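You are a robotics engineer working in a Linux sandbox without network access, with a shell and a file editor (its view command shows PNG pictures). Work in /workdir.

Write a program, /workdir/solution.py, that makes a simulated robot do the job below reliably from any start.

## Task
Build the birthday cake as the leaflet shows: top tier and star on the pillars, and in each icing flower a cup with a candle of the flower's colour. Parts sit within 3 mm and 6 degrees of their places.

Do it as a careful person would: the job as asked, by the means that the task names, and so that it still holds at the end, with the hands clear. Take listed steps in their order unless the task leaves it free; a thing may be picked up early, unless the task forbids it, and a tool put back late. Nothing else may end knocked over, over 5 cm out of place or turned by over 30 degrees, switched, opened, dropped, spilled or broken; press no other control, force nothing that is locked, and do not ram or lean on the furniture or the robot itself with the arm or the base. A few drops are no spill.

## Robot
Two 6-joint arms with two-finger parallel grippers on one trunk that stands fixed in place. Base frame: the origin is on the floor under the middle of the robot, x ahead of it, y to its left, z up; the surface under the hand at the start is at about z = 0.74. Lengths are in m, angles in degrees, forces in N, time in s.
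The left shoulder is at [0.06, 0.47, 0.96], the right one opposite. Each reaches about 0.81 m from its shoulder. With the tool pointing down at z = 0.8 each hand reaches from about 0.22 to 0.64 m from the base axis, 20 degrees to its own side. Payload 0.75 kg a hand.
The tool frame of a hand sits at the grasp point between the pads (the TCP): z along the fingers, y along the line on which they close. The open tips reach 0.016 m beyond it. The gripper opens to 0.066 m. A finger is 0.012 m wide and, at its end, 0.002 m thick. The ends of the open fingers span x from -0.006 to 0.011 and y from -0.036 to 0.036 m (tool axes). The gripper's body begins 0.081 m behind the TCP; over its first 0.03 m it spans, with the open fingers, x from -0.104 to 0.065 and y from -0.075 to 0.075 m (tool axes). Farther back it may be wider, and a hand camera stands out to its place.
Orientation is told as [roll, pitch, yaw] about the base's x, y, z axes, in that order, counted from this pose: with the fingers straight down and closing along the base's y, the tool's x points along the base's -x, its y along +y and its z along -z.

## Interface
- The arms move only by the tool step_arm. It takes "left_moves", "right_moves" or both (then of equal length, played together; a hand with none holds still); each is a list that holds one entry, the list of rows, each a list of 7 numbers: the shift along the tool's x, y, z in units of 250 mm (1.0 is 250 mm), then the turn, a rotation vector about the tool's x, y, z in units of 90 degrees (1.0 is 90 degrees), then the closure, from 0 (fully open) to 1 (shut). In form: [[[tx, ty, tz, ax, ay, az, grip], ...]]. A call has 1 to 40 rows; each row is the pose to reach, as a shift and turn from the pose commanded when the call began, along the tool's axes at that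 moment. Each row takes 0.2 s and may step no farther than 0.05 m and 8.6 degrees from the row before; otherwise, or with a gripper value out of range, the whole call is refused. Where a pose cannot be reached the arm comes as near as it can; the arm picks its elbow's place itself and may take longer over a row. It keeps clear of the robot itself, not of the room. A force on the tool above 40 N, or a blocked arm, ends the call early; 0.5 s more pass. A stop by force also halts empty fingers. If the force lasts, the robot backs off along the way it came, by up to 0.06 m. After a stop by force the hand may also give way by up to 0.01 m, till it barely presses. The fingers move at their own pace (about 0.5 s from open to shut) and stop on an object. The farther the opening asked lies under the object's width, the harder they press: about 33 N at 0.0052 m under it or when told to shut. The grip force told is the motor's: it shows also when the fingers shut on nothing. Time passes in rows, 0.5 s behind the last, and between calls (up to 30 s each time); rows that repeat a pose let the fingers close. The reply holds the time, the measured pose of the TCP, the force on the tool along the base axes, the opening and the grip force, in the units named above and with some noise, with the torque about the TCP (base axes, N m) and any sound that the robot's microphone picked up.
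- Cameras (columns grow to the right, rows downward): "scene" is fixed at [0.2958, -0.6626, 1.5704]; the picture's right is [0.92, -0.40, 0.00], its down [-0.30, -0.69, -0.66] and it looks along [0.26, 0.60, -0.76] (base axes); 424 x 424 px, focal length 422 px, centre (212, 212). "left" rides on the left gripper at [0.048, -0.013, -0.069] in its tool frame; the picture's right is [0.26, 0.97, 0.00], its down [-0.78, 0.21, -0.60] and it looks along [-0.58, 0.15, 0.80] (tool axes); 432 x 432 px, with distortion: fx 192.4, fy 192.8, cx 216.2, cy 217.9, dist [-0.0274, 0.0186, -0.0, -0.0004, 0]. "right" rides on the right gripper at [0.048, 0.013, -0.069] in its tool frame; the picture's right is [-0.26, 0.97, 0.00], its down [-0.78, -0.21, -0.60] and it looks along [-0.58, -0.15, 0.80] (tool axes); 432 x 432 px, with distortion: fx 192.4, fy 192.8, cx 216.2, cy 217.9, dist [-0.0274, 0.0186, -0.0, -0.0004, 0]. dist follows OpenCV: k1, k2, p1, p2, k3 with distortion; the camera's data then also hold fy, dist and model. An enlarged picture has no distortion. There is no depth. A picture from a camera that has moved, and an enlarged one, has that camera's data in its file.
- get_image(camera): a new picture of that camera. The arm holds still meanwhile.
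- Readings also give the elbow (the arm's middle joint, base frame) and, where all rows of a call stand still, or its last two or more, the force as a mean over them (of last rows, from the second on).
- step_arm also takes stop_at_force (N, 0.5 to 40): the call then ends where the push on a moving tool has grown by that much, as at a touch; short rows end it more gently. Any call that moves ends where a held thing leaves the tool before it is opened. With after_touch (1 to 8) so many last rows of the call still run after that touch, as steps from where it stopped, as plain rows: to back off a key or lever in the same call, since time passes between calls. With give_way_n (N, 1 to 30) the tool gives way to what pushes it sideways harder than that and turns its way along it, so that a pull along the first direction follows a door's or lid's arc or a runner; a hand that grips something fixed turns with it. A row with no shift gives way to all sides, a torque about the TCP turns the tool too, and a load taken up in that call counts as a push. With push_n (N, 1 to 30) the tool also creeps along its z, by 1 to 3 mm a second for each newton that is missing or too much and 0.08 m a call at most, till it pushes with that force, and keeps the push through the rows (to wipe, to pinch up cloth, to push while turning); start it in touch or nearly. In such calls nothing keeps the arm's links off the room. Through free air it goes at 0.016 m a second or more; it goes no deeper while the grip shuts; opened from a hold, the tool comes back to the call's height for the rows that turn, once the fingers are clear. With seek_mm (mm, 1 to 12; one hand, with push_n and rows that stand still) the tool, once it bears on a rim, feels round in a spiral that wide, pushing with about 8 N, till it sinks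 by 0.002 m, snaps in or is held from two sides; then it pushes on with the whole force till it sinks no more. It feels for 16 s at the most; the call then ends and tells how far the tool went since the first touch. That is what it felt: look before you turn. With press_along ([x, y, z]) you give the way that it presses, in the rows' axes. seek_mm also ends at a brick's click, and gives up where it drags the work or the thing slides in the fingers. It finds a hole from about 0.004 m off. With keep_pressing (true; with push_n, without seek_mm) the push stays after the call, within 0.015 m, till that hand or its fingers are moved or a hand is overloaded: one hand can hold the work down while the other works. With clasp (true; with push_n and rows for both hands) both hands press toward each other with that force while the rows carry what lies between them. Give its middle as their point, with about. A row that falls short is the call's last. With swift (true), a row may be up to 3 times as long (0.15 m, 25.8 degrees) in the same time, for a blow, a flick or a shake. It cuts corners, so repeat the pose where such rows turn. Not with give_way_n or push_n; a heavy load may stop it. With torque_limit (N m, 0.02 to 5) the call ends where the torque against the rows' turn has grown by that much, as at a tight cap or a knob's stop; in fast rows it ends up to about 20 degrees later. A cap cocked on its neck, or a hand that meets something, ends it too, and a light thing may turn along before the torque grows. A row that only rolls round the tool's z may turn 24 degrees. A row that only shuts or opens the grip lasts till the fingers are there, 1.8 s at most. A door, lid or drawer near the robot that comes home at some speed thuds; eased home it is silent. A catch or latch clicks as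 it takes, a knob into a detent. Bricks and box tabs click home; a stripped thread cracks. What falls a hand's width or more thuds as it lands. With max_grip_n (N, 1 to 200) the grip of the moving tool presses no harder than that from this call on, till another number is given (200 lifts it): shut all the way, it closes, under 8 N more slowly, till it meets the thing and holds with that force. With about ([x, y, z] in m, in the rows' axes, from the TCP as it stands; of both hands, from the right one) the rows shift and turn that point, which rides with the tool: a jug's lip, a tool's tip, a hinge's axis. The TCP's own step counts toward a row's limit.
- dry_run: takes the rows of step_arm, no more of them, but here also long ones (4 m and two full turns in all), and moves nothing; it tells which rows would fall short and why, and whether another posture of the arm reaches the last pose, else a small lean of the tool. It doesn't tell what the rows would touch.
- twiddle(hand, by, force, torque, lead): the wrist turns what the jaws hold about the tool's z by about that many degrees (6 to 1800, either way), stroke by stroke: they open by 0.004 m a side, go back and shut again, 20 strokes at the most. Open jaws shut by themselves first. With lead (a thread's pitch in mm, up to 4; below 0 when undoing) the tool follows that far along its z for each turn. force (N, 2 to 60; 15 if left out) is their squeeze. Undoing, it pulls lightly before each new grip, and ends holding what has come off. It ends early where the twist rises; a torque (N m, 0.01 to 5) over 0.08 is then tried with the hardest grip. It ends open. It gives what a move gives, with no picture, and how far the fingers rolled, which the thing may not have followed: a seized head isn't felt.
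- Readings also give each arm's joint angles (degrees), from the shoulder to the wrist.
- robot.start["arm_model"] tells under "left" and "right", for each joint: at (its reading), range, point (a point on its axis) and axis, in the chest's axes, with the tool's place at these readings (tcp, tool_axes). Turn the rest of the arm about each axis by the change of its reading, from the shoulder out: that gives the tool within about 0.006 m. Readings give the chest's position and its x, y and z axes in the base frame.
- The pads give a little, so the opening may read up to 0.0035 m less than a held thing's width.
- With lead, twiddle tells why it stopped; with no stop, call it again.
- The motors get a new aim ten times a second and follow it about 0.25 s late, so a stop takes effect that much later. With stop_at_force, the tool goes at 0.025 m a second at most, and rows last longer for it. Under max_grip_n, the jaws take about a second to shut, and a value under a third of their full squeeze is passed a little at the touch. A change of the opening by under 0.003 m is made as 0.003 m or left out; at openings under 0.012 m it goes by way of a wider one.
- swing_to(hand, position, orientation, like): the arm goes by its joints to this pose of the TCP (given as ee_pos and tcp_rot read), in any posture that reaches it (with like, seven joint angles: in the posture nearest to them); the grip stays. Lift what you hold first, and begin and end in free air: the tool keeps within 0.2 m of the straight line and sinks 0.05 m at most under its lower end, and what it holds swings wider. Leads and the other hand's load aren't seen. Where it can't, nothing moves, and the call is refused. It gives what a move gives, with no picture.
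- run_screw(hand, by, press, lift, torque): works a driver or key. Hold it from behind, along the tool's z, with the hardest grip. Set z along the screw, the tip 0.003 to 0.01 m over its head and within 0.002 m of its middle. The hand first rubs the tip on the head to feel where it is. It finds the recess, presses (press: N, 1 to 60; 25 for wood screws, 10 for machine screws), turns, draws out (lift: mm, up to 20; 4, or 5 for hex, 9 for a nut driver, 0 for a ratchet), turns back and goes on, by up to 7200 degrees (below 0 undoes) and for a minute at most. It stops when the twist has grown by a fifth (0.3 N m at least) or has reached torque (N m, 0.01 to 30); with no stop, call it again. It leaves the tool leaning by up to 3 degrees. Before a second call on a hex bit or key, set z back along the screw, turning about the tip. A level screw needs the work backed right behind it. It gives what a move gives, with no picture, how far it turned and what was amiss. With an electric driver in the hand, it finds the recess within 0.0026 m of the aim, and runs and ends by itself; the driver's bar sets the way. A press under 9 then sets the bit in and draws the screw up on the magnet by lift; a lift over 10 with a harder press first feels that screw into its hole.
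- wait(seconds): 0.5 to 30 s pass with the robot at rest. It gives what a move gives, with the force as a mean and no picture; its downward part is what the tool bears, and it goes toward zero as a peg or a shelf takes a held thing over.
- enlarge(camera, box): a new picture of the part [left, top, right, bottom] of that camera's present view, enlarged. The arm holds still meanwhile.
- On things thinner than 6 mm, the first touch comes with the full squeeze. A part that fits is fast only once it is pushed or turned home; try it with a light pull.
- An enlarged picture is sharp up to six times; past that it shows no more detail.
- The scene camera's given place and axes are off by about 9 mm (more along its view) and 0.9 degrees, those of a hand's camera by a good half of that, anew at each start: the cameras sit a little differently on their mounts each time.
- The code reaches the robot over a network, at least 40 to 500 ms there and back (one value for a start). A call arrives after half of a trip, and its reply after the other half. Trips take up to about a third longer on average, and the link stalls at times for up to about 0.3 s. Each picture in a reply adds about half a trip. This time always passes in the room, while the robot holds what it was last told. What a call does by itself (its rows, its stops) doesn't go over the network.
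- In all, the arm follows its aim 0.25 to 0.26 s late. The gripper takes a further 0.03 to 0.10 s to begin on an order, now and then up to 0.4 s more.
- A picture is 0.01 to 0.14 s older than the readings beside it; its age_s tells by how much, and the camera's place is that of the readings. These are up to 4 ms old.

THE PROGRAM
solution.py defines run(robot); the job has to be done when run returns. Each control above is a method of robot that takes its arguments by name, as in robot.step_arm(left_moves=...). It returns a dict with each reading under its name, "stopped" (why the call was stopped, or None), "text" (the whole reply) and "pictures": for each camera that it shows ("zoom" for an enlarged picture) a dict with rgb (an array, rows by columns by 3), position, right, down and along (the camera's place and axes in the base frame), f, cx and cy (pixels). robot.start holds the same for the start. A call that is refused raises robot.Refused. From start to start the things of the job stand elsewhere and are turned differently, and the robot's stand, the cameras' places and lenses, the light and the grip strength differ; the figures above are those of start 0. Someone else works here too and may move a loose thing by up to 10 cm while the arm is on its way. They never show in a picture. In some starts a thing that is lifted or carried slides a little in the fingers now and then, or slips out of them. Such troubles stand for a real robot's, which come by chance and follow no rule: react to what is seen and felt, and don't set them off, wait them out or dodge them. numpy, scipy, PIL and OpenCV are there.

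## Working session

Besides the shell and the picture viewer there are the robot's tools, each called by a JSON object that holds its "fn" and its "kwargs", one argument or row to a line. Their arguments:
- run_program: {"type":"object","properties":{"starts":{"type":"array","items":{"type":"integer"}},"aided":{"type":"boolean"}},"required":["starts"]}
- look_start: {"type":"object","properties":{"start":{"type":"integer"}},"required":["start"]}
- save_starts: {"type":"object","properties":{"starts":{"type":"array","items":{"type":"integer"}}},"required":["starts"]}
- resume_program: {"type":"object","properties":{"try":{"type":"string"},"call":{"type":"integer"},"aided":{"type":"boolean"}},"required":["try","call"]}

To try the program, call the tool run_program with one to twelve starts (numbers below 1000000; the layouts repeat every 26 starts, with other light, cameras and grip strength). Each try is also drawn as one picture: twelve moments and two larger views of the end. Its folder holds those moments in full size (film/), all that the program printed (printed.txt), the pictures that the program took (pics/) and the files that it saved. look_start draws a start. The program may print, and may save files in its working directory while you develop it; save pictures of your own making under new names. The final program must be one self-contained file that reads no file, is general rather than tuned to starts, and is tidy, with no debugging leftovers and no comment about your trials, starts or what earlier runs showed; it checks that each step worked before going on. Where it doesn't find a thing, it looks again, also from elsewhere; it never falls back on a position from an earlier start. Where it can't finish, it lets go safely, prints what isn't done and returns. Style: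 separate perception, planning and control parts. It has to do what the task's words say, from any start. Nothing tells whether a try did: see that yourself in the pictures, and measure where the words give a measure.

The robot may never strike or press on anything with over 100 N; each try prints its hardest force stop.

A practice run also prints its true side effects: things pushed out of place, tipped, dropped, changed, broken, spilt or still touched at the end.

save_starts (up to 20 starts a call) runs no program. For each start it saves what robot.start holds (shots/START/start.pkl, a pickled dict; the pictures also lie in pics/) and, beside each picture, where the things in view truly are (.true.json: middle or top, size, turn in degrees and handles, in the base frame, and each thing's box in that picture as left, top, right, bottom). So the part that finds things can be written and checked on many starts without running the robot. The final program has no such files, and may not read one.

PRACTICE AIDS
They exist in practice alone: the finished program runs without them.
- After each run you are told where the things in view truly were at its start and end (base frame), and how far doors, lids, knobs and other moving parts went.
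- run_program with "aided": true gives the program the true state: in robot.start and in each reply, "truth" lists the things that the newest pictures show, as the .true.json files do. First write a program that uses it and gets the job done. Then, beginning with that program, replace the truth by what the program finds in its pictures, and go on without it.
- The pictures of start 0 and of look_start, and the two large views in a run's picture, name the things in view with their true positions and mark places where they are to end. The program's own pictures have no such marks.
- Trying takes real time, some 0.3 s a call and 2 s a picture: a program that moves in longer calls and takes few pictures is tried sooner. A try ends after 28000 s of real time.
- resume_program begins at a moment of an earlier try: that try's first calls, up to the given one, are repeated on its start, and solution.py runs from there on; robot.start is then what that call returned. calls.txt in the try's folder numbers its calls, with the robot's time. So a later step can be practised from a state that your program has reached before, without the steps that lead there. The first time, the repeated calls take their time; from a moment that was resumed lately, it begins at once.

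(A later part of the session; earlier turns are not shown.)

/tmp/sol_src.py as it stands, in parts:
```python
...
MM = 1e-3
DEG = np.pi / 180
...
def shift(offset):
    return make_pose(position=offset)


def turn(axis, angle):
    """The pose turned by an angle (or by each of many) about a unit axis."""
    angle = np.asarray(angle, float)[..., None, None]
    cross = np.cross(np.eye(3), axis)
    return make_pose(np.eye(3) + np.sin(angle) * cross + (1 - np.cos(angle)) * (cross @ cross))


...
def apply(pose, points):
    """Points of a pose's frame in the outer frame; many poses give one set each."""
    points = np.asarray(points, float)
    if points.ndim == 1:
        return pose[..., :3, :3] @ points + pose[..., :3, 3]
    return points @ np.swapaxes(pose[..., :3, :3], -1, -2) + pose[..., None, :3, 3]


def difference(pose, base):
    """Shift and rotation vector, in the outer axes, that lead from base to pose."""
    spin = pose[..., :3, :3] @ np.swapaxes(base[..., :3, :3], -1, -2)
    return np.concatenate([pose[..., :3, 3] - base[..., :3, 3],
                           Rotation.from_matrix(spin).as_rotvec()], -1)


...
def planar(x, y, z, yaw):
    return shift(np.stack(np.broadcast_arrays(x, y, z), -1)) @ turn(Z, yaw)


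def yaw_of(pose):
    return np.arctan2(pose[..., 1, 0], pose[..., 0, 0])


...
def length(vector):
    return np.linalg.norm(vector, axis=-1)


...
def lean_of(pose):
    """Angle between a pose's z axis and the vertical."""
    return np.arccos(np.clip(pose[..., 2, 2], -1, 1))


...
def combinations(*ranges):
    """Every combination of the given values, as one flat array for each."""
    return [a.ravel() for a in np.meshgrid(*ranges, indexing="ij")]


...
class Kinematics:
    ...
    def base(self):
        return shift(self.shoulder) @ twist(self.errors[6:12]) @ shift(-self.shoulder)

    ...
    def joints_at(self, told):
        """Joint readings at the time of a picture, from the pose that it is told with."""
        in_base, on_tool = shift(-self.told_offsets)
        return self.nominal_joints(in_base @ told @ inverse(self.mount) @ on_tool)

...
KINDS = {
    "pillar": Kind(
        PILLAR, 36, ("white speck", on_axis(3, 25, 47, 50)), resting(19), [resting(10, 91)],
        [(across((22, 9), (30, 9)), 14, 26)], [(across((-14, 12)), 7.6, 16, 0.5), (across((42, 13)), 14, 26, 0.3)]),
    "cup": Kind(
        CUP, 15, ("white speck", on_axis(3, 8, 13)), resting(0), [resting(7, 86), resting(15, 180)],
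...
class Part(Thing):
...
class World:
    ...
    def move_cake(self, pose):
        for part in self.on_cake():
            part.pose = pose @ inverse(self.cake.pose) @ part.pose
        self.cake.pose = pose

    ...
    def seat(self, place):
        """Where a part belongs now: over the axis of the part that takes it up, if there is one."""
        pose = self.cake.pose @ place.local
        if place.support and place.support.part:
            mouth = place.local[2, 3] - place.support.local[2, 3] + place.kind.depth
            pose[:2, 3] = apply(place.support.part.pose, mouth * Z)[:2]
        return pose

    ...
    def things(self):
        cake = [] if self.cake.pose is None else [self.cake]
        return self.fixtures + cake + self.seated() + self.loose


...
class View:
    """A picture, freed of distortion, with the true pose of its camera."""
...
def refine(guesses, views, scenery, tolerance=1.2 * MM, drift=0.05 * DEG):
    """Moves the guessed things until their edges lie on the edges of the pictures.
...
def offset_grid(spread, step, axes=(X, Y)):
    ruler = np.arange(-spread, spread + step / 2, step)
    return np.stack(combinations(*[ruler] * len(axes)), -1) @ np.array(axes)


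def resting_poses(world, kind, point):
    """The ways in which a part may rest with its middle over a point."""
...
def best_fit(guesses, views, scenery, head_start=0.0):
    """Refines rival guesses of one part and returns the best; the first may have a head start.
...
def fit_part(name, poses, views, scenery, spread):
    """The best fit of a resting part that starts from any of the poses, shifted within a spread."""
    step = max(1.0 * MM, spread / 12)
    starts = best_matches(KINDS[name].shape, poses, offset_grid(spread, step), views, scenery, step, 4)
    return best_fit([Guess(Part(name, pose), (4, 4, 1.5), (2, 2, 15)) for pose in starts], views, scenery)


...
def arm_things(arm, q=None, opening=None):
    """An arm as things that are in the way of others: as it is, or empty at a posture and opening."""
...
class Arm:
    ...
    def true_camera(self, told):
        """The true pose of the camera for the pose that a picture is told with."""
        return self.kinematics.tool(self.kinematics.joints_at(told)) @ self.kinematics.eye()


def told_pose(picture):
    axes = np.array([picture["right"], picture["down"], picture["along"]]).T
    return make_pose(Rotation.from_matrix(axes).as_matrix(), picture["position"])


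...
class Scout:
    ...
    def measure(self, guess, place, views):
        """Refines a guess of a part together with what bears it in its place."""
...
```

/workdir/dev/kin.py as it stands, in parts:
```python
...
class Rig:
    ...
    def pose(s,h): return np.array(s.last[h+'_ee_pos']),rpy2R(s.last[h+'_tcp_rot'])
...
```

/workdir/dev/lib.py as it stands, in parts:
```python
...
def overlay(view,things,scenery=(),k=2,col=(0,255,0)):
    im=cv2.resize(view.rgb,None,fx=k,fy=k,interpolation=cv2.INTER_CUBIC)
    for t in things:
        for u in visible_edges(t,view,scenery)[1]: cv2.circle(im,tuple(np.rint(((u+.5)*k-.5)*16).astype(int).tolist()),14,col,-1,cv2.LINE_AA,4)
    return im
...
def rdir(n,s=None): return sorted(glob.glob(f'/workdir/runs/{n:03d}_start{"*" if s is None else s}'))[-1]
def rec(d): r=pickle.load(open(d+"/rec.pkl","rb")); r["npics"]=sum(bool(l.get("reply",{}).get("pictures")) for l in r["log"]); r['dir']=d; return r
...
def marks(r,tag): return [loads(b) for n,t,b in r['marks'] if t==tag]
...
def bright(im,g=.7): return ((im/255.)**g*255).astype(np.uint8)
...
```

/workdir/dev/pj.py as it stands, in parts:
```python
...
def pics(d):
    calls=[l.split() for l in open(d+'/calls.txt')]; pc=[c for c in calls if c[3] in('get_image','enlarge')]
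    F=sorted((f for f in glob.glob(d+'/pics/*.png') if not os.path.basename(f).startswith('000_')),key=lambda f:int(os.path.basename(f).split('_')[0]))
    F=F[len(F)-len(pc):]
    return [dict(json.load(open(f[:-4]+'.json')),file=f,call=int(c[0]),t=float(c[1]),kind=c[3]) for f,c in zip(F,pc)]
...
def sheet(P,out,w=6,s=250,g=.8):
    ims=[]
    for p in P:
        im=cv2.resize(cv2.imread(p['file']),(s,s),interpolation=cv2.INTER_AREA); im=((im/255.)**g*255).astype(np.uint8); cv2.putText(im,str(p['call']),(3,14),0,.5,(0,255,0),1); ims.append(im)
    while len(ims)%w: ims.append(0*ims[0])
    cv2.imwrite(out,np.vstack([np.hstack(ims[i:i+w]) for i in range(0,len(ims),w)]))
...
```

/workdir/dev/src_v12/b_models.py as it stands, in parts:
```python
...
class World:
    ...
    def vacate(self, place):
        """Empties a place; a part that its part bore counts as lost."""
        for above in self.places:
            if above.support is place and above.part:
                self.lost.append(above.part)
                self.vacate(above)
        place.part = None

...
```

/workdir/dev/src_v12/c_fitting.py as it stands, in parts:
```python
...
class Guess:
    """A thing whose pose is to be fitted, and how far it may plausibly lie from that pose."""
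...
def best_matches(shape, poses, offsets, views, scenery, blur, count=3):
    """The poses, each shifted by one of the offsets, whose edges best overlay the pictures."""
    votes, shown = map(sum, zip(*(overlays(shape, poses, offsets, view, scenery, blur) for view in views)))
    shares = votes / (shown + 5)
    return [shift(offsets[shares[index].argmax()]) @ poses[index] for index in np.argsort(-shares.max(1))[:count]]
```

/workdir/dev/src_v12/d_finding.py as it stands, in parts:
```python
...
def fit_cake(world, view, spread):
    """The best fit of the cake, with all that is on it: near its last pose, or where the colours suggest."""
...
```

```bash
cd /workdir/dev; python3 pj.py 87 211 700 1320 | fold -w 4000 | cut -c1-3500; cat ../runs/087_start211/printed.txt
```

```text
730 0.40,-0.02; 735 0.38,0.47; 755 2.38,13.15; 756 0.64,1.23; 772 0.61,-0.04; 773 0.45,-0.02; 776 0.59,-0.04; 777 0.45,-0.02; 791 0.57,-0.03; 792 0.46,-0.02; 798 0.47,-0.05; 799 0.47,-0.01; 802 0.47,-0.05; 803 0.47,-0.00; 807W 0.47,-0.05; 809W 0.47,-0.15; 811W 0.53,-0.13; 813W 0.32,-0.06; 815 0.47,-0.00; 818 0.53,-0.08; 821 0.40,0.08; 824 0.41,0.08; 828 0.40,0.07; 830 0.38,0.08; 833 0.37,-0.12; 836 0.36,-0.12; 839 0.37,-0.11; 841 0.37,-0.11; 843 0.38,-0.01; 846 0.41,-0.12; 849W 0.47,-0.04; 851W 0.45,-0.25; 853W 0.43,0.03; 855W 0.46,0.02; 857 0.41,0.03; 860 0.46,0.12; 862 0.41,0.11; 865 0.31,0.03; 867 0.33,0.04; 870 0.43,0.12; 872 0.51,0.01; 876 0.34,0.00; 879 0.49,0.05; 882 0.52,-0.06; 886 0.39,0.07; 889W 0.41,0.51; 891W 0.46,0.34; 893W 0.42,0.28; 895W 0.37,0.30; 897W 0.39,0.35; 900W 0.40,-0.30; 902W 0.45,-0.34; 904W 0.40,-0.53; 906W 0.36,-0.34; 908W 0.40,-0.36; 910 0.48,0.06; 914 0.53,-0.06; 918 0.39,0.09; 921 0.36,0.01; 924 0.46,0.07; 926 0.47,0.17; 930 0.31,0.05; 933 0.46,-0.03; 936 0.47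,-0.15; 938 0.38,-0.14; 940 0.31,-0.06; 943W 0.49,0.49; 945W 0.34,0.33; 947W 0.46,0.23; 949W 0.42,0.31; 951W 0.32,0.40; 954W 0.36,-0.33; 956W 0.33,-0.40; 958W 0.21,-0.53; 960W 0.40,-0.32; 962W 0.44,-0.13; 964 0.53,0.01; 967 0.39,0.07; 971 0.28,-0.01; 974 0.36,-0.06; 977 0.30,0.01; 980 0.39,0.04; 983 0.36,-0.11; 985 0.31,-0.01; 987 0.47,-0.01; 990 0.57,0.05; 993 0.47,0.04; 997W 0.44,0.14; 999W 0.33,0.26; 1001W 0.28,0.37; 1003W 0.36,0.47; 1005W 0.47,0.34; 1008W 0.34,-0.32; 1010W 0.42,-0.27; 1012W 0.48,-0.38; 1014W 0.36,-0.50; 1017W 0.26,-0.40; 1019 0.51,0.04; 1022 0.53,-0.07; 1026 0.39,0.07; 1028 0.41,-0.11; 1031 0.41,-0.12; 1033 0.43,-0.18; 1035 0.55,-0.67; 1038 0.56,-0.67; 1041 0.56,-0.69; 1043 0.35,-0.09; 1046 0.34,-0.11; 1049W 0.44,0.36; 1051W 0.54,0.29; 1053W 0.43,0.12; 1055W 0.39,0.34; 1057W 0.37,0.31; 1060W 0.40,-0.30; 1062W 0.41,-0.53; 1064W 0.41,-0.33; 1066W 0.42,-0.31; 1068W 0.37,-0.32; 1070 0.53,-0.00; 1073 0.40,0.07; 1076 0.42,0.03; 1078 0.33,0.03; 1081 0.50,0.15; 1083 0.39,0.08; 1086 0.30,-0.01; 1090 0.43,-0.06; 1092 0.43,-0.05; 1095 0.46,-0.13; 1098W 0.46,0.23; 1100W 0.38,0.28; 1102W 0.38,0.33; 1104W 0.34,0.39; 1106W 0.42,0.30; 1109W 0.39,-0.32; 1111W 0.32,-0.41; 1113W 0.47,-0.25; 1115W 0.38,-0.30; 1117W 0.41,-0.33; 1120 0.48,0.05; 1124 0.53,-0.05; 1128 0.39,0.10; 1130 0.29,-0.02; 1133 0.40,-0.11; 1136 0.33,-0.02; 1139 0.41,0.05; 1141 0.51,-0.15; 1145 0.28,-0.01; 1148 0.46,0.02; 1151 0.55,0.12; 1154 0.46,0.08; 1156 0.44,0.08; 1160 0.50,-0.34; 1179 0.59,0.00; 1180 0.18,0.58; 1183 0.58,0.00; 1184 0.11,0.75; 1199 0.56,0.00; 1200 0.24,0.45; 1205 0.40,-0.39; 1225 0.38,-0.17; 1226 0.44,-0.02; 1229 0.38,-0.16; 1230 0.44,-0.02; 1249 0.39,-0.13; 1250 0.43,-0.02; 1258 0.56,-0.23; 1277 0.21,-0.28; 1278 0.05,2.20; 1281 0.23,-0.26; 1282 0.10,1.76; 1296 0.25,-0.23; 1297 0.24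,2.39; 1303 0.55,0.24
Setback: a cup is not seen in its place.
Setback: the candle could not be brought over its place.
Not done: cup, blue candle.
```

```bash
cd /workdir/dev; python3 - <<'E'
from pj import *
P=pics('/workdir/runs/087_start211'); sheet([p for p in P if p['call'] in (772,773,776,777,791,792,798,799,802,803,807,809,811,815,818,821,824,833,849,853)],'/tmp/s.png',5,280)
E
sed -n 770,806p ../runs/087_start211/calls.txt | awk '{printf "%s:%s:%s ",$1,$2,substr($4,1,4)}'; sed -n 1,150p ../src/j_handling.py
```

```text
770:973.1:step 771:976.5:step 772:976.6:enla 773:976.7:enla 774:979.3:step 775:980.5:step 776:980.5:enla 777:980.7:enla 778:982.9:step 779:983.6:step 780:984.4:step 781:985.4:step 782:986.4:step 783:987.4:step 784:988.2:step 785:989.0:step 786:990.2:step 787:991.4:step 788:992.2:step 789:992.9:step 790:993.7:step 791:993.8:enla 792:993.9:enla 793:997.7:step 794:998.9:step 795:1000.5:step 796:1003.3:step 797:1004.1:step 798:1004.1:enla 799:1004.2:enla 800:1005.4:step 801:1006.3:step 802:1006.4:enla 803:1006.5:enla 804:1011.6:step 805:1012.8:step 806:1015.8:step 

# ======================================================================================
# The job: handling the parts and the cake
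# ======================================================================================

class Handler:
    """Takes the parts, puts them in or lays them down, and pushes the cake."""

    def __init__(self, scout):
        self.scout, self.pilot, self.rig, self.world = scout, scout.pilot, scout.rig, scout.world

    def take(self, transfer):
        """Takes a loose part, and lifts it."""
        rig, arm, part, grip = self.rig, transfer.arm, transfer.part, transfer.grip
        self.pilot.make_way(arm, part.centre)
        self.pilot.open(arm, grip.opening)
        self.pilot.hover(arm, on_its_rest(part) @ transfer.grasp, part.kind.rise)
        change = self.scout.confirm(arm, part)
        if length(change[:3]) > 5 * MM or length(change[3:]) > 6 * DEG:
            raise Trouble(f"a {part.name} has shifted")
        if not self.seize(transfer, part.pose, -Z, 7 * MM):
            self.let_go(arm, grip.opening, part.kind.rise)
            raise Lost(part, "could not be taken")
        self.world.loose.remove(part)
        if not rig.draw_out(arm, part.kind.rise):
            part.snags += 1
            self.world.loose.append(part)
            self.let_go(arm, grip.opening, part.kind.rise)
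            raise Trouble(f"a {part.name} sticks in its hole")

    def seize(self, transfer, pose, ahead, leeway):
        """Brings the open fingers round a part at a pose and shuts them; returns whether they hold it.

        They may be held up short of it by a leeway.
        """
        arm, part, goal = transfer.arm, transfer.part, pose @ transfer.grasp
        left = self.rig.approach(arm, PADS, goal, ahead)
        if left > leeway:
            LOG('blocked', part.name, difference(arm.tool, goal))
            return False
        if left > 2 * MM:
            LOG('eased', float(left / MM))
            self.rig.ease(arm, shift(-(left + 0.5 * MM) * ahead) @ goal)
        self.rig.shut(arm, part.kind.squeeze)
        LOG('gripped', part.name, difference(arm.tool, goal), arm.opening)
        if transfer.grip.is_met_at(arm.opening):
            within_pads = difference(inverse(arm.tool) @ goal, np.eye(4)) * [1, 0, 1, 0, 1, 0]
            arm.load, arm.grip, arm.hold = part, transfer.grip, twist(within_pads) @ inverse(transfer.grasp)
        return arm.load is part

    def hand_over(self, giving):
        """Passes the held part to the other hand, in the air."""
        rig, giver, part = self.rig, giving.arm, giving.part
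        taking, pose = self.meet(giving)
        taker = taking.arm
        rig.open(taker, taking.grip.opening)
        taken = self.seize(taking, pose, (pose @ taking.grasp)[:3, 2], 4 * MM)
        leaving = giver if taken else taker
        rig.open(leaving, (giving if taken else taking).grip.opening)
        rig.line(leaving, leaving.tool @ STAND_OFF)
        self.pilot.go_home(leaving)
        if not taken:
            raise Trouble(f"the {part.name} could not be handed over")

    def meet(self, giving):
        """Brings the empty hand before the part in the other one; returns how and where it is to take it."""
        giver, part, taking, taker = giving.arm, giving.part, giving.sequel, giving.sequel.arm
        self.pilot.go_home(taker)
        self.rig.open(taker, taking.grip.opening)
        self.pilot.hover(giver, giving.goal @ inverse(giver.hold), 0.0)
        for _ in range(3):
            self.pilot.hover(taker, part.pose @ taking.grasp @ STAND_OFF, 0.0)
            mismatch = self.scout.measure_offered(giver, taker)
            taking = easiest(self.rig.arms, self.world, lambda planner: planner.receiving(giving))
            change = difference(part.pose @ taking.grasp @ STAND_OFF, taker.tool)
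            LOG('meet', change, float(taking.cost))
            if length(change[:3]) < 12 * MM and length(change[3:]) < 12 * DEG:
                return taking, shift(mismatch) @ part.pose
        raise Trouble(f"the hands could not be brought together at the {part.name}")

    def let_go(self, arm, opening, rise):
        """Opens the fingers, and draws them up past the part by steps that keep them off it."""
        start = arm.tool
        self.rig.open(arm, opening)
        for share in (0.15, 0.4, 0.7, 1.0):
            self.rig.line(arm, shift(share * rise * Z) @ start)

    def lay(self, transfer):
        """Lays the held part down, and sees where it has come to rest."""
        arm, part = transfer.arm, transfer.part
        tool = shift(1 * MM * Z) @ transfer.goal @ inverse(arm.hold)
        self.pilot.make_way(arm, tool[:3, 3])
        self.pilot.hover(arm, tool, part.kind.rise)
        self.rig.approach(arm, PADS, tool)
        LOG('laid', difference(arm.tool, tool))
        part.pose = shift((transfer.goal - part.pose)[2, 3] * Z) @ part.pose
        part.was_laid, arm.load = True, None
        self.world.loose.append(part)
        self.let_go(arm, arm.grip.opening, part.kind.rise)
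        self.scout.confirm(arm, part)

    def put(self, transfer):
        """Puts the held part in its place, and sees that it sits."""
        arm, part, place = transfer.arm, transfer.part, transfer.place
        turned = self.align(transfer)
        if not self.insert(arm, place, turned):
            self.rig.line(arm, shift(part.kind.rise * Z) @ self.world.seat(place) @ turned @ inverse(arm.hold))
            raise Trouble(f"the {place} did not go in")
        part.pose, place.part = self.world.seat(place) @ turned, part
        self.let_go(arm, arm.grip.opening, part.kind.rise)
        self.scout.check_seat(place)

    def align(self, transfer):
        """Brings the held part over its place, seen by both cameras; returns its turn in the place."""
        arm, part, place, rise = transfer.arm, transfer.part, transfer.place, transfer.part.kind.rise
        watcher, cake = self.rig.other(arm), self.world.cake
        for _ in range(3):
            turned = turn(Z, yaw_of(transfer.goal) - yaw_of(cake.pose))
            self.pilot.hover(arm, transfer.goal @ inverse(arm.hold), rise)
            self.scout.post_watcher(arm, place)
            self.scout.measure_held(arm, place)
            planned = self.world.seat(place) @ turned
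            transfer = easiest(self.rig.arms, self.world, lambda planner: planner.onward(arm, [place], planned))
            change = difference(shift(rise * Z) @ transfer.goal, part.pose)
            clear = room(watcher, watcher.q, letting_go(arm, transfer.goal @ inverse(arm.hold))) > 0
            if clear and length(change[:3]) < 10 * MM and length(change[3:]) < 8 * DEG:
                return turn(Z, yaw_of(transfer.goal) - yaw_of(cake.pose))
        raise Trouble(f"the {part.name} could not be brought over its place")

    def insert(self, arm, place, turned):
        """Feeds the held part down into its place; returns whether it went in."""
        rig, part, depth = self.rig, arm.load, place.kind.depth

        def over_seat(height):
            return shift(height * Z) @ self.world.seat(place) @ turned

        for gap in (0.013, 0.009):
            rig.line(arm, over_seat(depth + gap) @ inverse(arm.hold))
        self.scout.measure_held(arm, place, thorough=True)
        LOG('aligned', difference(part.pose, over_seat(depth + gap)))
        if lean_of(part.pose) > 4 * DEG:
            return False
        tip, point = part.kind.tip, apply(arm.hold, part.kind.tip)
        if not rig.aim_at(arm, point, apply(over_seat(depth), tip)):
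            return False
        left = rig.feed(arm, point, apply(over_seat(-1 * MM), tip), 0.004) - 1 * MM
        LOG('in', left / MM, difference(part.pose, over_seat(0)))
        return left < 0.45 * depth
```

View /tmp/s.png

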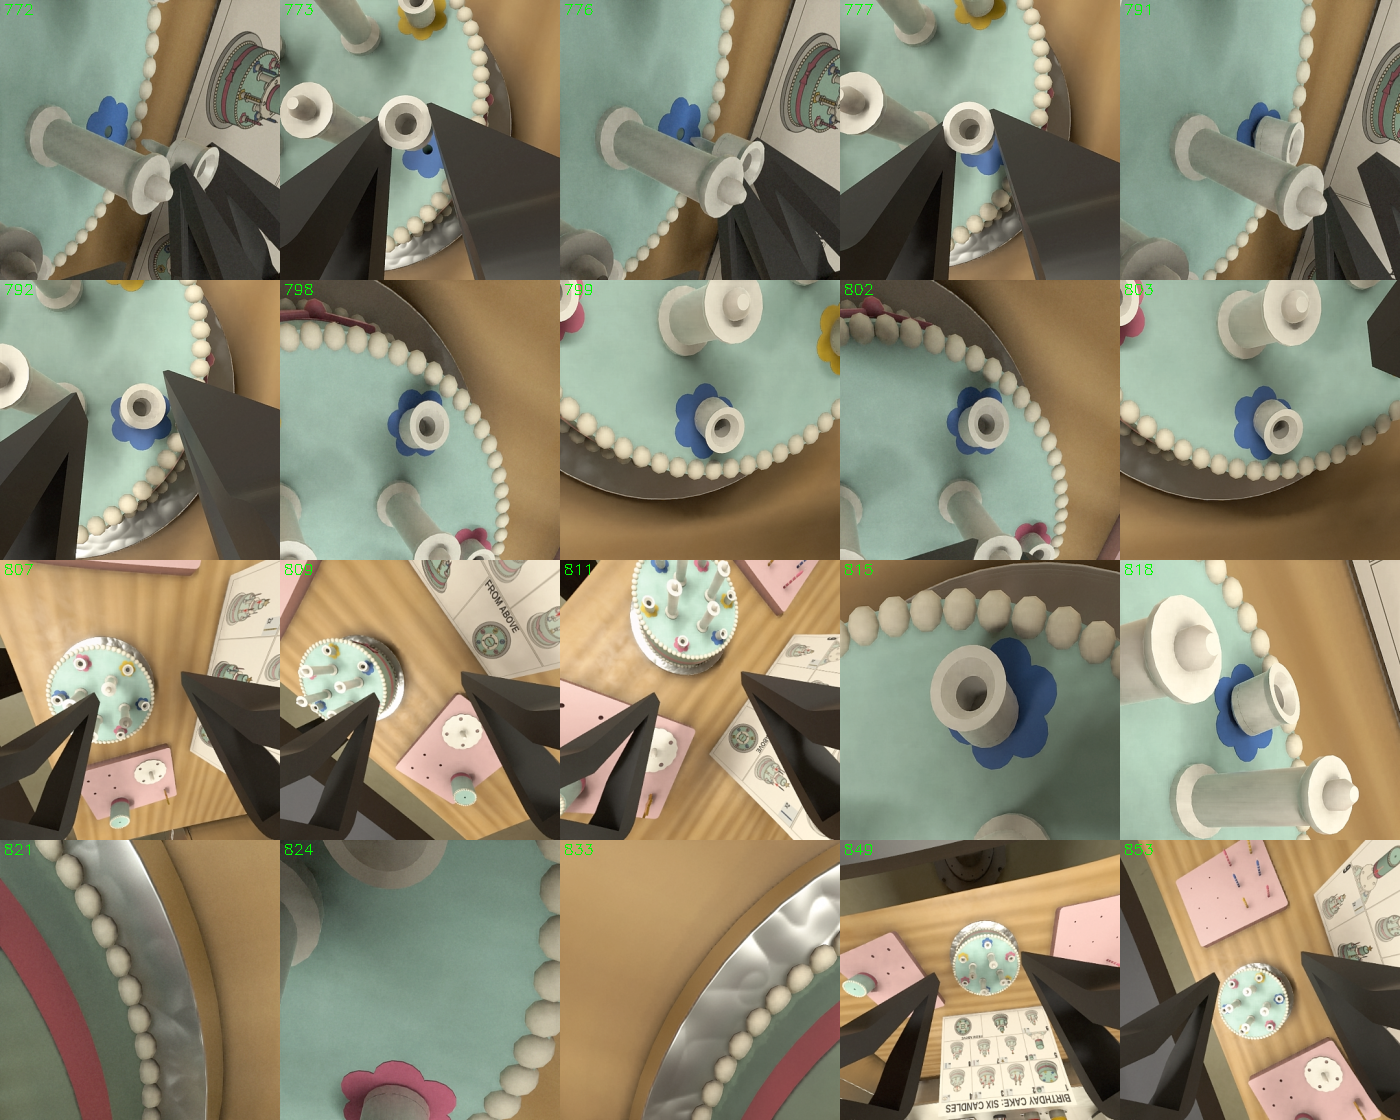

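```bash
cd /workdir/dev; sed -n 271,282p ../src/d_finding.py; sed -n 319,348p ../src/d_finding.py; sed -n '/^class Place/,$p' ../src/b_models.py; cat > t92.py <<'E'
from t90 import *
job=marks(rec(rdir(88,211)),'move')[-1]; W=job.world; d=rdir(87,211)
def V(call,hand):
    p=[p for p in pics(d) if p['call']==call][0]; p=dict(p,rgb=np.ascontiguousarray(cv2.imread(p['file'])[...,::-1])); arm=job.rig.arms[hand]; told=told_pose(p)
    q=arm.kinematics.joints_at(told); v=View(p,arm.true_camera(told),(arm.hand,call//2),arm_things(arm,q,.03)); v.told,v.balance=told,arm.balance; return v
for pl in W.places:
    if pl.name not in('pillar','cup') and pl.part: W.vacate(pl)
W.loose=[]; base=W.cake.pose.copy(); print(base[:3,3],yaw_of(base)/DEG)
for c in (772,776,791,798,802):
    vs=[V(c,0),V(c+1,1)]
    for v in vs:
        g=fit_cake(W,v,.01); print(c,v.station[0],f'{g.score:.2f}/{g.seen:.0f}',(g.thing.pose[:3,3]/MM).round(1),round(yaw_of(g.thing.pose)/DEG,1),end=' | ')
    print()
E
python3 t92.py
```

```text
def fit_again(part, views, scenery):
    """The fit of a resting part at the pose that it had or, if that is poor, a clear one nearby."""
    guess = best_fit([Guess(Part(part.name, part.pose), (2, 2, 1.5), (1.5, 1.5, 4))], views, scenery)
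    if guess.score < 0.8:
        turned = [nudged(part.pose, np.r_[0, 0, 0, angle * Z], part.centre) for angle in np.arange(-24, 25, 6) * DEG]
        nearby = fit_part(part.name, np.array(turned), views, scenery, 10 * MM)
        if nearby.score > max(0.75, guess.score + 0.05):
            return nearby
    return guess


def fit_held(part, tool, views, scenery):
def fit_seated(world, places, views):
    """Fits of the parts of some places, in views whose cameras are first set right by the cake itself."""
    scenery, cake = world.things(), world.cake
    for tolerance in (4 * MM, 2 * MM):
        marks = [Guess(Thing(thing.name, thing.shape, thing.pose), 0.05, 0.05)
                 for thing in [cake] + world.seated() if thing.name != "candle"]
        for view, pose in zip(views, refine(marks, views, scenery, tolerance, 1 * DEG)):
            view.pose = pose
    guesses = [Guess(Part(place.name, place.part.pose), 1, 4, pivot=place.part.pose[:3, 3]) for place in places]
    parts = [place.part for place in places]
    scenery = [thing for thing in scenery if thing not in parts] + [guess.thing for guess in guesses]
    for tolerance in (2 * MM, 1 * MM):
        refine(guesses + marks[:1], views, scenery, tolerance, 0.2 * DEG)
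    return guesses


def fit_cake(world, view, spread):
    """The best fit of the cake, with all that is on it: near its last pose, or where the colours suggest."""
    last, guesses = world.cake.pose, []
    turned = last @ turn(Z, np.arange(-8, 9, 2) * DEG)
    starts = best_matches(CAKE, turned, offset_grid(15 * MM, 1.5 * MM), [view], world.on_cake(), 2 * MM, 1)
    starts.append(facing_like(cake_by_colour([view], last[:3, 3], spread)[1], last))
    for start in starts:
        guesses.append(Guess(Thing("cake", CAKE, start), (6, 6, 0.3), (0.05, 0.05, 6), pivot=start[:3, 3]))
        for tolerance in (4 * MM, 1.5 * MM):
            scenery = [thing for thing in world.around(cake=guesses[-1].thing.pose) if thing.name != "cake"]
            refine(guesses[-1:], [view], scenery, tolerance)
    return max(guesses, key=lambda guess: guess.score + 0.04 * (guess is guesses[0]))


class Place:
    """Where a part belongs, in the cake's frame, and the place of the part that takes it up."""

    def __init__(self, name, position, colour=None, support=None):
        self.name, self.kind, self.colour, self.support = name, KINDS[name], colour, support
        self.local, self.part, self.given_up = shift(position), None, False

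    def takes(self, other):
        """Whether a part, or the part of another place, is of the sort that belongs here."""
        return (other.name, other.colour) == (self.name, self.colour)

    def __str__(self):
        return f"{self.colour} {self.name}" if self.colour else self.name


class World:
    """What is known of the table: the cake with its places, the fixtures and the loose parts."""

    def __init__(self):
        self.cake, self.cake_home = Thing("cake", CAKE, None), None
        self.table, self.table_edge = Thing("table", TABLE, np.eye(4)), None
        self.fixtures = [ROBOT_BODY]
        self.loose, self.lost = [], []
        self.failures = []    # tool poses at which some work has failed
        self.backdrop = []    # room that may hold the leaflet, till that is found
        cups = [Place("cup", flower) for flower in FLOWERS]
        plate = Place("plate", 50 * MM * Z)
        tier = Place("tier", 53.5 * MM * Z, support=plate)
        candles = [Place("candle", flower + 3 * MM * Z, colour, cup)
                   for flower, colour, cup in zip(FLOWERS, FLOWER_COLOURS, cups)]
        self.steps = [    # the leaflet's steps, in its order
            [Place("pillar", hole) for hole in PILLAR_HOLES], cups, [plate], [tier],
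            [Place("star", 99.5 * MM * Z, support=tier)], candles[0::3], candles[1::3], candles[2::3]]
        self.places = [place for step in self.steps for place in step]

    def move_cake(self, pose):
        for part in self.on_cake():
            part.pose = pose @ inverse(self.cake.pose) @ part.pose
        self.cake.pose = pose

    def known_as(self, seen):
        """The known fixture that a sighting is of, or None."""
        return next((thing for thing in self.named(seen.name) if length(thing.centre - seen.centre) < 0.15), None)

    def move_board(self, board, pose):
        pose = facing_like(pose, board.pose)
        for part in self.loose:
            if is_over([board], part.middle):
                part.pose = pose @ inverse(board.pose) @ part.pose
        board.pose = pose

    def lose(self, parts):
        self.loose = [part for part in self.loose if part not in parts]
        self.lost += parts

    def has_room_for(self, part):
        """Whether a part can be where it was fitted, beside the things that are known."""
        return (clearance(self.loose + self.seated(), part.centre) > 2 * MM
                and clearance(self.things(), part.middle) > -1 * MM)

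    def ledges(self):
        """Height and radius of the levels of the cake, as far as it is built, on which a part may have fallen."""
        built = {part.name for part in self.seated()}
        levels = [(0.057, 0.04)] * ("pillar" in built and "plate" not in built)
        levels += [(0.0535, 0.049)] * ("plate" in built) + [(0.0995, 0.029)] * ("tier" in built)
        return [(CAKE_TOP + height, radius) for height, radius in [(0.0, 0.085)] + levels]

    def cake_is_home(self):
        return length(self.cake.pose[:3, 3] - self.cake_home) < 0.03

    def seat(self, place):
        """Where a part belongs now: over the axis of the part that takes it up, if there is one."""
        pose = self.cake.pose @ place.local
        if place.support and place.support.part:
            mouth = place.local[2, 3] - place.support.local[2, 3] + place.kind.depth
            pose[:2, 3] = apply(place.support.part.pose, mouth * Z)[:2]
        return pose

    def is_seat(self, place, pose, reach=2.5 * MM):
        """Whether a pose of a place's part is within what the task allows, with a margin."""
        symmetry = place.kind.symmetry
        off = difference(pose, self.seat(place))[:3]
        twisted = wrap(yaw_of(pose) - yaw_of(self.cake.pose), 2 * np.pi / symmetry) if symmetry else 0.0
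        LOG('sits', off / MM, float(lean_of(pose) / DEG), float(twisted / DEG))
        return length(off) < reach and max(lean_of(pose), abs(twisted)) < 5.5 * DEG

    def vacate(self, place):
        """Empties a place; a part that its part bore counts as lost."""
        for above in self.places:
            if above.support is place and above.part:
                self.lost.append(above.part)
                self.vacate(above)
        place.part = None

    def give_up(self, place):
        """Leaves a place empty for good, and those that rest on it."""
        place.given_up = True
        for above in self.places:
            if above.support is place or (place.name, above.name) == ("pillar", "plate"):
                self.give_up(above)

    def open_places(self):
        """The places to be filled in the first step that has any."""
        return first_answer([place for place in step if not (place.part or place.given_up)]
                            for step in self.steps) or []

    def around(self, without=(), cake=None):
        """Everything that may be in the way, with the cake and its parts at another pose if given."""
        change = np.eye(4) if cake is None else cake @ inverse(self.cake.pose)
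        moved = [self.cake] + self.on_cake() if cake is not None else []
        return [Thing(thing.name, thing.shape, change @ thing.pose) if thing in moved else thing
                for thing in [self.table] + self.things() if thing not in without]

    def seated(self):
        return [place.part for place in self.places if place.part]

    def on_cake(self):
        return self.seated() + [part for part in self.loose if part.centre[2] > CAKE_TOP]

    def named(self, *names):
        return [thing for thing in self.things() if thing.name in names]

    def parts_for(self, place):
        """The loose parts that belong in a place, but for those that are stuck fast."""
        return [part for part in self.loose if place.takes(part) and part.snags < 3]

    def missing(self, place):
        """How many of the parts that belong in places like this one are not known."""
        empty = [other for other in self.places if not other.part]
        return sum(map(place.takes, empty)) - sum(map(place.takes, self.loose))

    def things(self):
        cake = [] if self.cake.pose is None else [self.cake]
        return self.fixtures + cake + self.seated() + self.loose
[ 0.411 -0.02   0.822] 109.93784296994926
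772 left 0.66/30 [410.6 -18.5 822. ] 108.6 | 772 right 0.39/59 [397.3 -21.8 821.6] 117.1 | 
776 left 0.65/26 [410.4 -17.6 822. ] 108.0 | 776 right 0.39/55 [400.4 -25.2 821.6] 119.2 | 
791 left 0.39/91 [491.7 -10.6 821.9] 148.2 | 791 right 0.75/51 [410.1 -19.4 821.8] 110.3 | 
798 left 0.84/55 [409.6 -19.1 821.8] 110.3 | 798 right 0.80/68 [409.7 -19.6 821.6] 110.3 | 
802 left 0.85/55 [409.8 -19.1 821.8] 110.3 | 802 right 0.45/71 [408.9 -22.7 821.6] 112.9 | 
```

```bash
cd /workdir/dev; sed -n 120,198p ../src/c_fitting.py; cat >> t92.py <<'E'
print()
cake=planar(.4097,-.0193,.822,110.3*DEG); W.move_cake(cake)
place=min((p for p in W.places if p.name=='cup'),key=lambda p:length(W.seat(p)[:2,3]-[.475,-.03])); part=place.part
for pl in W.places:
    if pl.part: pl.part.pose=W.seat(pl)
ims=[]
for start in (cake,planar(.4105,-.018,.822,108.3*DEG),planar(.409,-.0215,.822,112.5*DEG)):
  W.move_cake(start); expected=W.seat(place); print('seat',expected[:3,3])
  for c in (791,798,802):
    vs=[V(c,0),V(c+1,1)]; part.pose=expected; g=Guess(part,2,3); job.scout.measure(g,place,vs)
    print(c,f'{g.score:.2f}/{g.seen:.0f}',(difference(part.pose,W.seat(place))[:3]/MM).round(1),round(lean_of(part.pose)/DEG,1),(W.cake.pose[:3,3]/MM).round(1),round(yaw_of(W.cake.pose)/DEG,1))
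for c,c2 in ((815,818),):
  for h in (0,1):
    W.move_cake(cake); place.part=None; vs=[V(c,h),V(c2,h)]; pt=W.seat(place)[:3,3]+7*MM*Z
    g=fit_part('cup',resting_poses(W,KINDS['cup'],pt),vs,W.things(),.012); print(h,g.score,g.seen,g.thing.pose[:3,3],lean_of(g.thing.pose)/DEG)
E
sed -i 's/^for c in (772,776,791,798,802):/for c in ():/' t92.py; python3 t92.py
```

```text
class Guess:
    """A thing whose pose is to be fitted, and how far it may plausibly lie from that pose."""

    def __init__(self, thing, position, angle, axes=np.eye(3), pivot=None):
        self.thing, self.expected = thing, thing.pose.copy()
        self.pivot = thing.shape.centre if pivot is None else apply(inverse(thing.pose), pivot)
        spread = np.r_[np.broadcast_to(position, 3) * MM, np.broadcast_to(angle, 3) * DEG]
        frame = np.kron(np.eye(2), axes)
        self.stiffness = frame @ np.diag(spread ** -2.0) @ frame.T
        self.score, self.seen, self.information = 0.0, 0, np.zeros((6, 6))

    def departure(self):
        at = shift(self.pivot)
        return difference(self.thing.pose @ at, self.expected @ at)

    def doubt(self, point):
        """How far the fit leaves a point of the thing undetermined sideways."""
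        lever = np.c_[np.eye(3), -np.cross(np.eye(3), self.thing.pose[:3, :3] @ (point - self.pivot))][:2]
        return np.sqrt(np.linalg.eigvalsh(lever @ np.linalg.inv(self.information + self.stiffness) @ lever.T).max())


def refine(guesses, views, scenery, tolerance=1.2 * MM, drift=0.05 * DEG):
    """Moves the guessed things until their edges lie on the edges of the pictures.

    The camera of each station may turn by about the drift (one for all, or one each); the poses
    that the cameras settle at are returned. A guess then holds the share of its visible edge
    points that were met (score), their number (seen) and what they tell.
    """
    stations = list({view.station: None for view in views})
    first, size = 6 * len(guesses), 6 * len(guesses) + 3 * len(stations)
    given, turned = [view.pose for view in views], np.zeros((len(stations), 3))
    for width in tolerance * np.array([1.0, 0.6, 0.35, 0.15, 0.0]):
        blocks = []
        for (g, guess), view in itertools.product(enumerate(guesses), views):
            points, pixels, normals, slopes, weights = visible_edges(guess.thing, view, scenery)
            if len(points) < 5:
                continue
            scale = view.scale(points.mean(0))
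            finest = max(0.7, 0.15 * MM * scale)
            spread = max(width * scale, finest)
            offsets, strengths = edges_across(view, pixels, normals, int(2.5 * spread) + 2)
            push = (normals[:, None] @ slopes)[:, 0]
            rows = np.zeros((len(points), size))
            pivot = apply(guess.thing.pose, guess.pivot)
            rows[:, 6 * g:6 * g + 6] = np.c_[push, np.cross(points - pivot, push)]
            s = first + 3 * stations.index(view.station)
            rows[:, s:s + 3] = -np.cross(points - view.eye, push)
            blocks.append((g, rows, offsets, strengths, weights, spread, finest))
        prior = np.diag(np.r_[np.zeros(first), np.repeat(np.broadcast_to(drift, len(stations)), 3) ** -2])
        for g, guess in enumerate(guesses):
            prior[6 * g:6 * g + 6, 6 * g:6 * g + 6] = guess.stiffness
        away = np.concatenate([guess.departure() for guess in guesses] + [turned.ravel()])
        step = np.zeros(size)
        for _ in range(5):
            system, wanted, tally = np.zeros((size, size)), np.zeros(size), np.zeros((len(guesses), 2))
            for g, rows, offsets, strengths, weights, spread, finest in blocks:
                misses = offsets - (rows @ step)[:, None]
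                pulls = strengths * np.exp(-0.5 * (misses / spread) ** 2)
                total = pulls.sum(1) + 1e-9
                trust = weights * total / (total + 0.15) / (2 * finest) ** 2
                system += rows.T @ (rows * trust[:, None])
                wanted += rows.T @ (trust * (pulls * offsets).sum(1) / total)
                met = (strengths * (np.abs(misses) < 1.6 * finest)).max(1)
                tally[g] += weights @ np.minimum(met / 0.35, 1), weights.sum()
            step = np.linalg.solve(system + prior, wanted - prior @ away)
        turned += step[first:].reshape(-1, 3)
        for g, guess in enumerate(guesses):
            own = slice(6 * g, 6 * g + 6)
            guess.thing.pose = nudged(guess.thing.pose, step[own], apply(guess.thing.pose, guess.pivot))
            guess.score, guess.seen = tally[g, 0] / (tally[g, 1] + 5), tally[g, 1]
            guess.information = system[own, own]
        for view, pose in zip(views, given):
            view.pose = nudged(pose, np.r_[0, 0, 0, turned[stations.index(view.station)]])
    settled = [view.pose for view in views]
    for view, pose in zip(views, given):
        view.pose = pose
    return settled


[ 0.411 -0.02   0.822] 109.93784296994926

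seat [ 0.475 -0.03   0.822]
791 0.39/205 [-1.   1.7  0.9] 8.4 [410.  -19.3 821.7] 110.3
798 0.30/235 [ 0.   1.5 -1.5] 5.7 [409.7 -19.3 821.6] 110.3
802 0.24/234 [-0.   2.  -0.7] 8.3 [409.7 -19.4 821.5] 110.3
seat [ 0.475 -0.031  0.822]
791 0.32/196 [-1.3  0.2  1.7] 8.0 [410.3 -17.8 821.6] 109.0
798 0.32/236 [ 1.   2.  -1.5] 9.5 [409.7 -19.2 821.6] 110.2
802 0.30/236 [ 0.9  1.5 -2.1] 7.5 [409.7 -19.4 821.5] 110.3
seat [ 0.474 -0.03   0.822]
791 0.35/211 [-1.3  1.8  1.1] 9.6 [409.7 -21.1 821.7] 112.0
798 0.29/234 [-0.1  1.8 -1.7] 6.7 [409.7 -19.5 821.6] 110.4
802 0.31/232 [-0.2  2.  -2.2] 6.7 [409.7 -19.4 821.5] 110.3
0 0.24259946648350814 114.53324423469337 [ 0.481 -0.035  0.83 ] 86.26330491113983
1 0.3506369003234364 230.3392284288451 [ 0.476 -0.028  0.84 ] 179.04398209903596
```

```bash
cd /workdir/dev; cat >> t92.py <<'E'
W.move_cake(cake); S0=W.seat(place); place.part=None
vs=[V(791,0),V(792,1),V(798,0),V(799,1),V(815,1),V(818,1)]
for dz in (0,2,4,6,8,10):
    g=Guess(Part('cup',shift(dz*MM*Z)@S0),2,3); refine([g],vs[:4],W.things()); print(dz,round(g.score,2),(difference(g.thing.pose,S0)[:3]/MM).round(1),round(lean_of(g.thing.pose)/DEG,1))
ims=[bright(overlay(v,[Part('cup',S0),W.cake],W.things(),1),.8) for v in vs]
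cv2.imwrite('/tmp/s.png',np.vstack([np.hstack(ims[:3]),np.hstack(ims[3:])])[...,::-1])
E
python3 t92.py | tail -6
```

```text
0 0.3 [-1.3  2.6  0.4] 9.4
2 0.31 [-1.7  2.   0.9] 10.2
4 0.34 [-0.2  1.3  3. ] 4.7
6 0.37 [1.8 1.1 3.9] 4.5
8 0.35 [ 1.  -0.1  5.3] 0.9
10 0.33 [ 0.6 -0.7  7.3] 3.9
```

View /tmp/s.png

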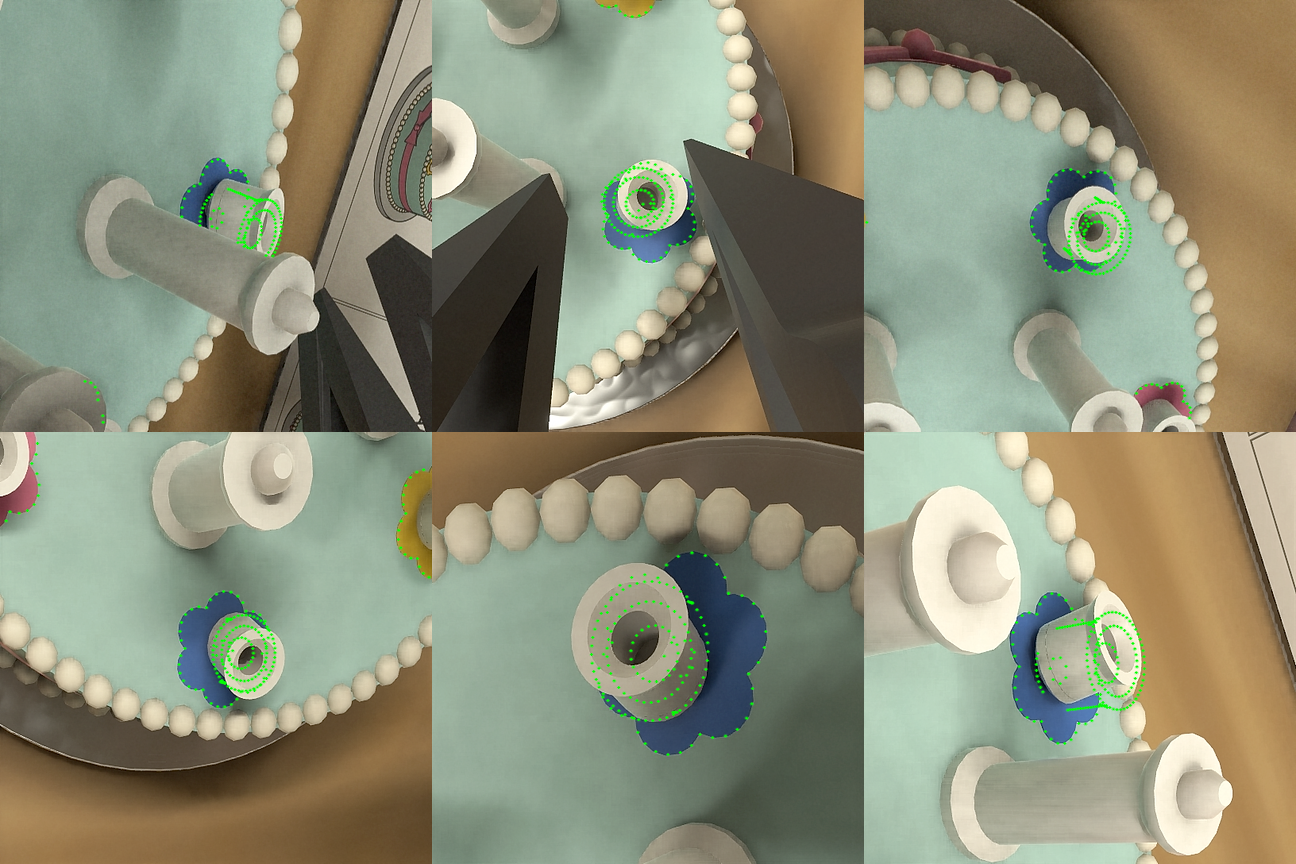

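```bash
cd /workdir/dev; sed -n 199,240p ../src/c_fitting.py; cat >> t92.py <<'E'
def fit_askew(part, seat, views, scenery):
    heading, lean, rise = combinations(np.arange(0, 360, 30) * DEG, np.array([7, 14, 21]) * DEG, np.array([0, 0.3, 0.6]) * part.kind.depth)
    poses = shift(seat[:3,3]+np.outer(rise, Z)) @ turn(Z, heading) @ turn(Y, lean) @ turn(Z, yaw_of(seat)-heading)
    starts = best_matches(part.shape, poses, offset_grid(3*MM, 1*MM), views, scenery, 1*MM, 4)
    return best_fit([Guess(Part(part.name, pose), 3, 6) for pose in starts], views, scenery)
for idx in ((0,1),(2,3),(4,5),(0,1,2,3)):
    t=time.time(); g=fit_askew(Part('cup',S0),S0,[vs[i] for i in idx],W.things()); print(idx,round(g.score,2),(difference(g.thing.pose,S0)[:3]/MM).round(1),round(lean_of(g.thing.pose)/DEG,1),'tip',((apply(g.thing.pose,KINDS['cup'].tip)-S0[:3,3])/MM).round(1),time.time()-t)
E
python3 t92.py | tail -4; grep -n "^KINDS" -B3 -A48 ../src/b_models.py
```

```text
def overlays(shape, poses, offsets, view, scenery, blur):
    """How many edge points overlay a picture's edges, for each pose shifted by each offset, and how many show."""
    width = max(1.0, blur * view.scale(apply(poses[0], shape.centre)))
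    field = cv2.GaussianBlur(view.edge_field(), (0, 0), width) * width * 2.5
    votes, shown = np.zeros((len(poses), len(offsets))), np.zeros((len(poses), 1))
    for index, pose in enumerate(poses):
        _, pixels, normals, slopes, weights = visible_edges(Thing("", shape, pose), view, scenery)
        some = slice(None, None, 1 + len(pixels) // 130)
        if len(pixels):
            found = view.lookup(field, pixels[some, None] + np.swapaxes(slopes[some] @ offsets.T, 1, 2))
            angle = 2 * bearing(normals[some])[:, None]
            overlay = np.minimum(found[..., 0] * np.cos(angle) + found[..., 1] * np.sin(angle), 0.8)
            votes[index], shown[index] = weights[some] @ overlay * some.step, weights.sum()
    return votes, shown


def best_matches(shape, poses, offsets, views, scenery, blur, count=3):
    """The poses, each shifted by one of the offsets, whose edges best overlay the pictures."""
    votes, shown = map(sum, zip(*(overlays(shape, poses, offsets, view, scenery, blur) for view in views)))
    shares = votes / (shown + 5)
    return [shift(offsets[shares[index].argmax()]) @ poses[index] for index in np.argsort(-shares.max(1))[:count]]
(0, 1) 0.87 [-1.5  2.   1. ] 17.2 tip [ -6.1   1.4 -13.9] 4.491352558135986
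(2, 3) 0.95 [-2.1  1.9  0.9] 17.9 tip [ -6.9   1.3 -13.9] 3.2128384113311768
(4, 5) 0.91 [-2.   2.   1.3] 17.6 tip [ -6.7   1.4 -13.6] 3.6958189010620117
(0, 1, 2, 3) 0.93 [-1.8  2.   1. ] 17.6 tip [ -6.5   1.4 -13.8] 7.7551589012146
340-    return np.outer(heights, Z) * MM
341-
342-
343:KINDS = {
344-    "pillar": Kind(
345-        PILLAR, 36, ("white speck", on_axis(3, 25, 47, 50)), resting(19), [resting(10, 91)],
346-        [(across((22, 9), (30, 9)), 14, 26)], [(across((-14, 12)), 7.6, 16, 0.5), (across((42, 13)), 14, 26, 0.3)]),
347-    "cup": Kind(
348-        CUP, 15, ("white speck", on_axis(3, 8, 13)), resting(0), [resting(7, 86), resting(15, 180)],
349-        [(across((8, 12), (9, 13.5)), 16, 24)],
350-        [(across((-8, 12), (-8, 13.5)), 4, 12, 0.4), (endwise(7.5, 5.5), 15, 23, 0.5),
351-         (endwise(7.5, 7.5), 15, 23, 1.0), (endwise(7.5, 9), 15, 23, 2.0)]),
352-    "plate": Kind(
353-        PLATE, 7, ("white", circle(43 * MM, 4 * MM * Z)[:-1:6]), None, [resting(0)],
354-        [(across((16, 9)), 12, 20)], symmetry=4),
355-    "tier": Kind(
356-        TIER, 25, ("pale", circle(20 * MM, 46 * MM * Z)[:-1:9]), None, [resting(0), resting(29.3, 90)],
357-        [(across((30, 4)), 58, 66)], squeeze=4),
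358-    "star": Kind(
359-        STAR, 15, ("gold speck", on_axis(22, 27, 33)), resting(-2), [shift(2.5 * MM * Z) @ UPRIGHT],
360-        [(across((27, 8)), 5, 13, 0.0, SIDES[::18]),
361-         (turn(Z, np.pi / 2) @ across((33, 10), (33, 14.5)), 37.5, 46, 0.6, SIDES[::18])], symmetry=2),
362-    "candle": Kind(
363-        CANDLE, 12, ("{} speck", on_axis(22, 29, 36, 44, 53)), resting(-17), [resting(3, 90)],
364-        [(across((38, 9), (46, 9)), 6, 14), (across((32, 11), (50, 14)), 6, 14, 0.4)],
365-        [(across((24, 13), (51, 13)), 6, 14)]),
366-}
367-
368-
369-class Part(Thing):
370-    def __init__(self, name, pose, colour=None):
371-        super().__init__(name, KINDS[name].shape, pose)
372-        self.kind, self.colour, self.was_laid = KINDS[name], colour, False
373-        self.snags = 0    # how often it would not come out of its hole
374-
375-    @property
376-    def middle(self):
377-        return apply(self.pose, self.kind.middle)
378-
379-
380-class Place:
381-    """Where a part belongs, in the cake's frame, and the place of the part that takes it up."""
382-
383-    def __init__(self, name, position, colour=None, support=None):
384-        self.name, self.kind, self.colour, self.support = name, KINDS[name], colour, support
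385-        self.local, self.part, self.given_up = shift(position), None, False
386-
387-    def takes(self, other):
388-        """Whether a part, or the part of another place, is of the sort that belongs here."""
389-        return (other.name, other.colour) == (self.name, self.colour)
390-
391-    def __str__(self):
```

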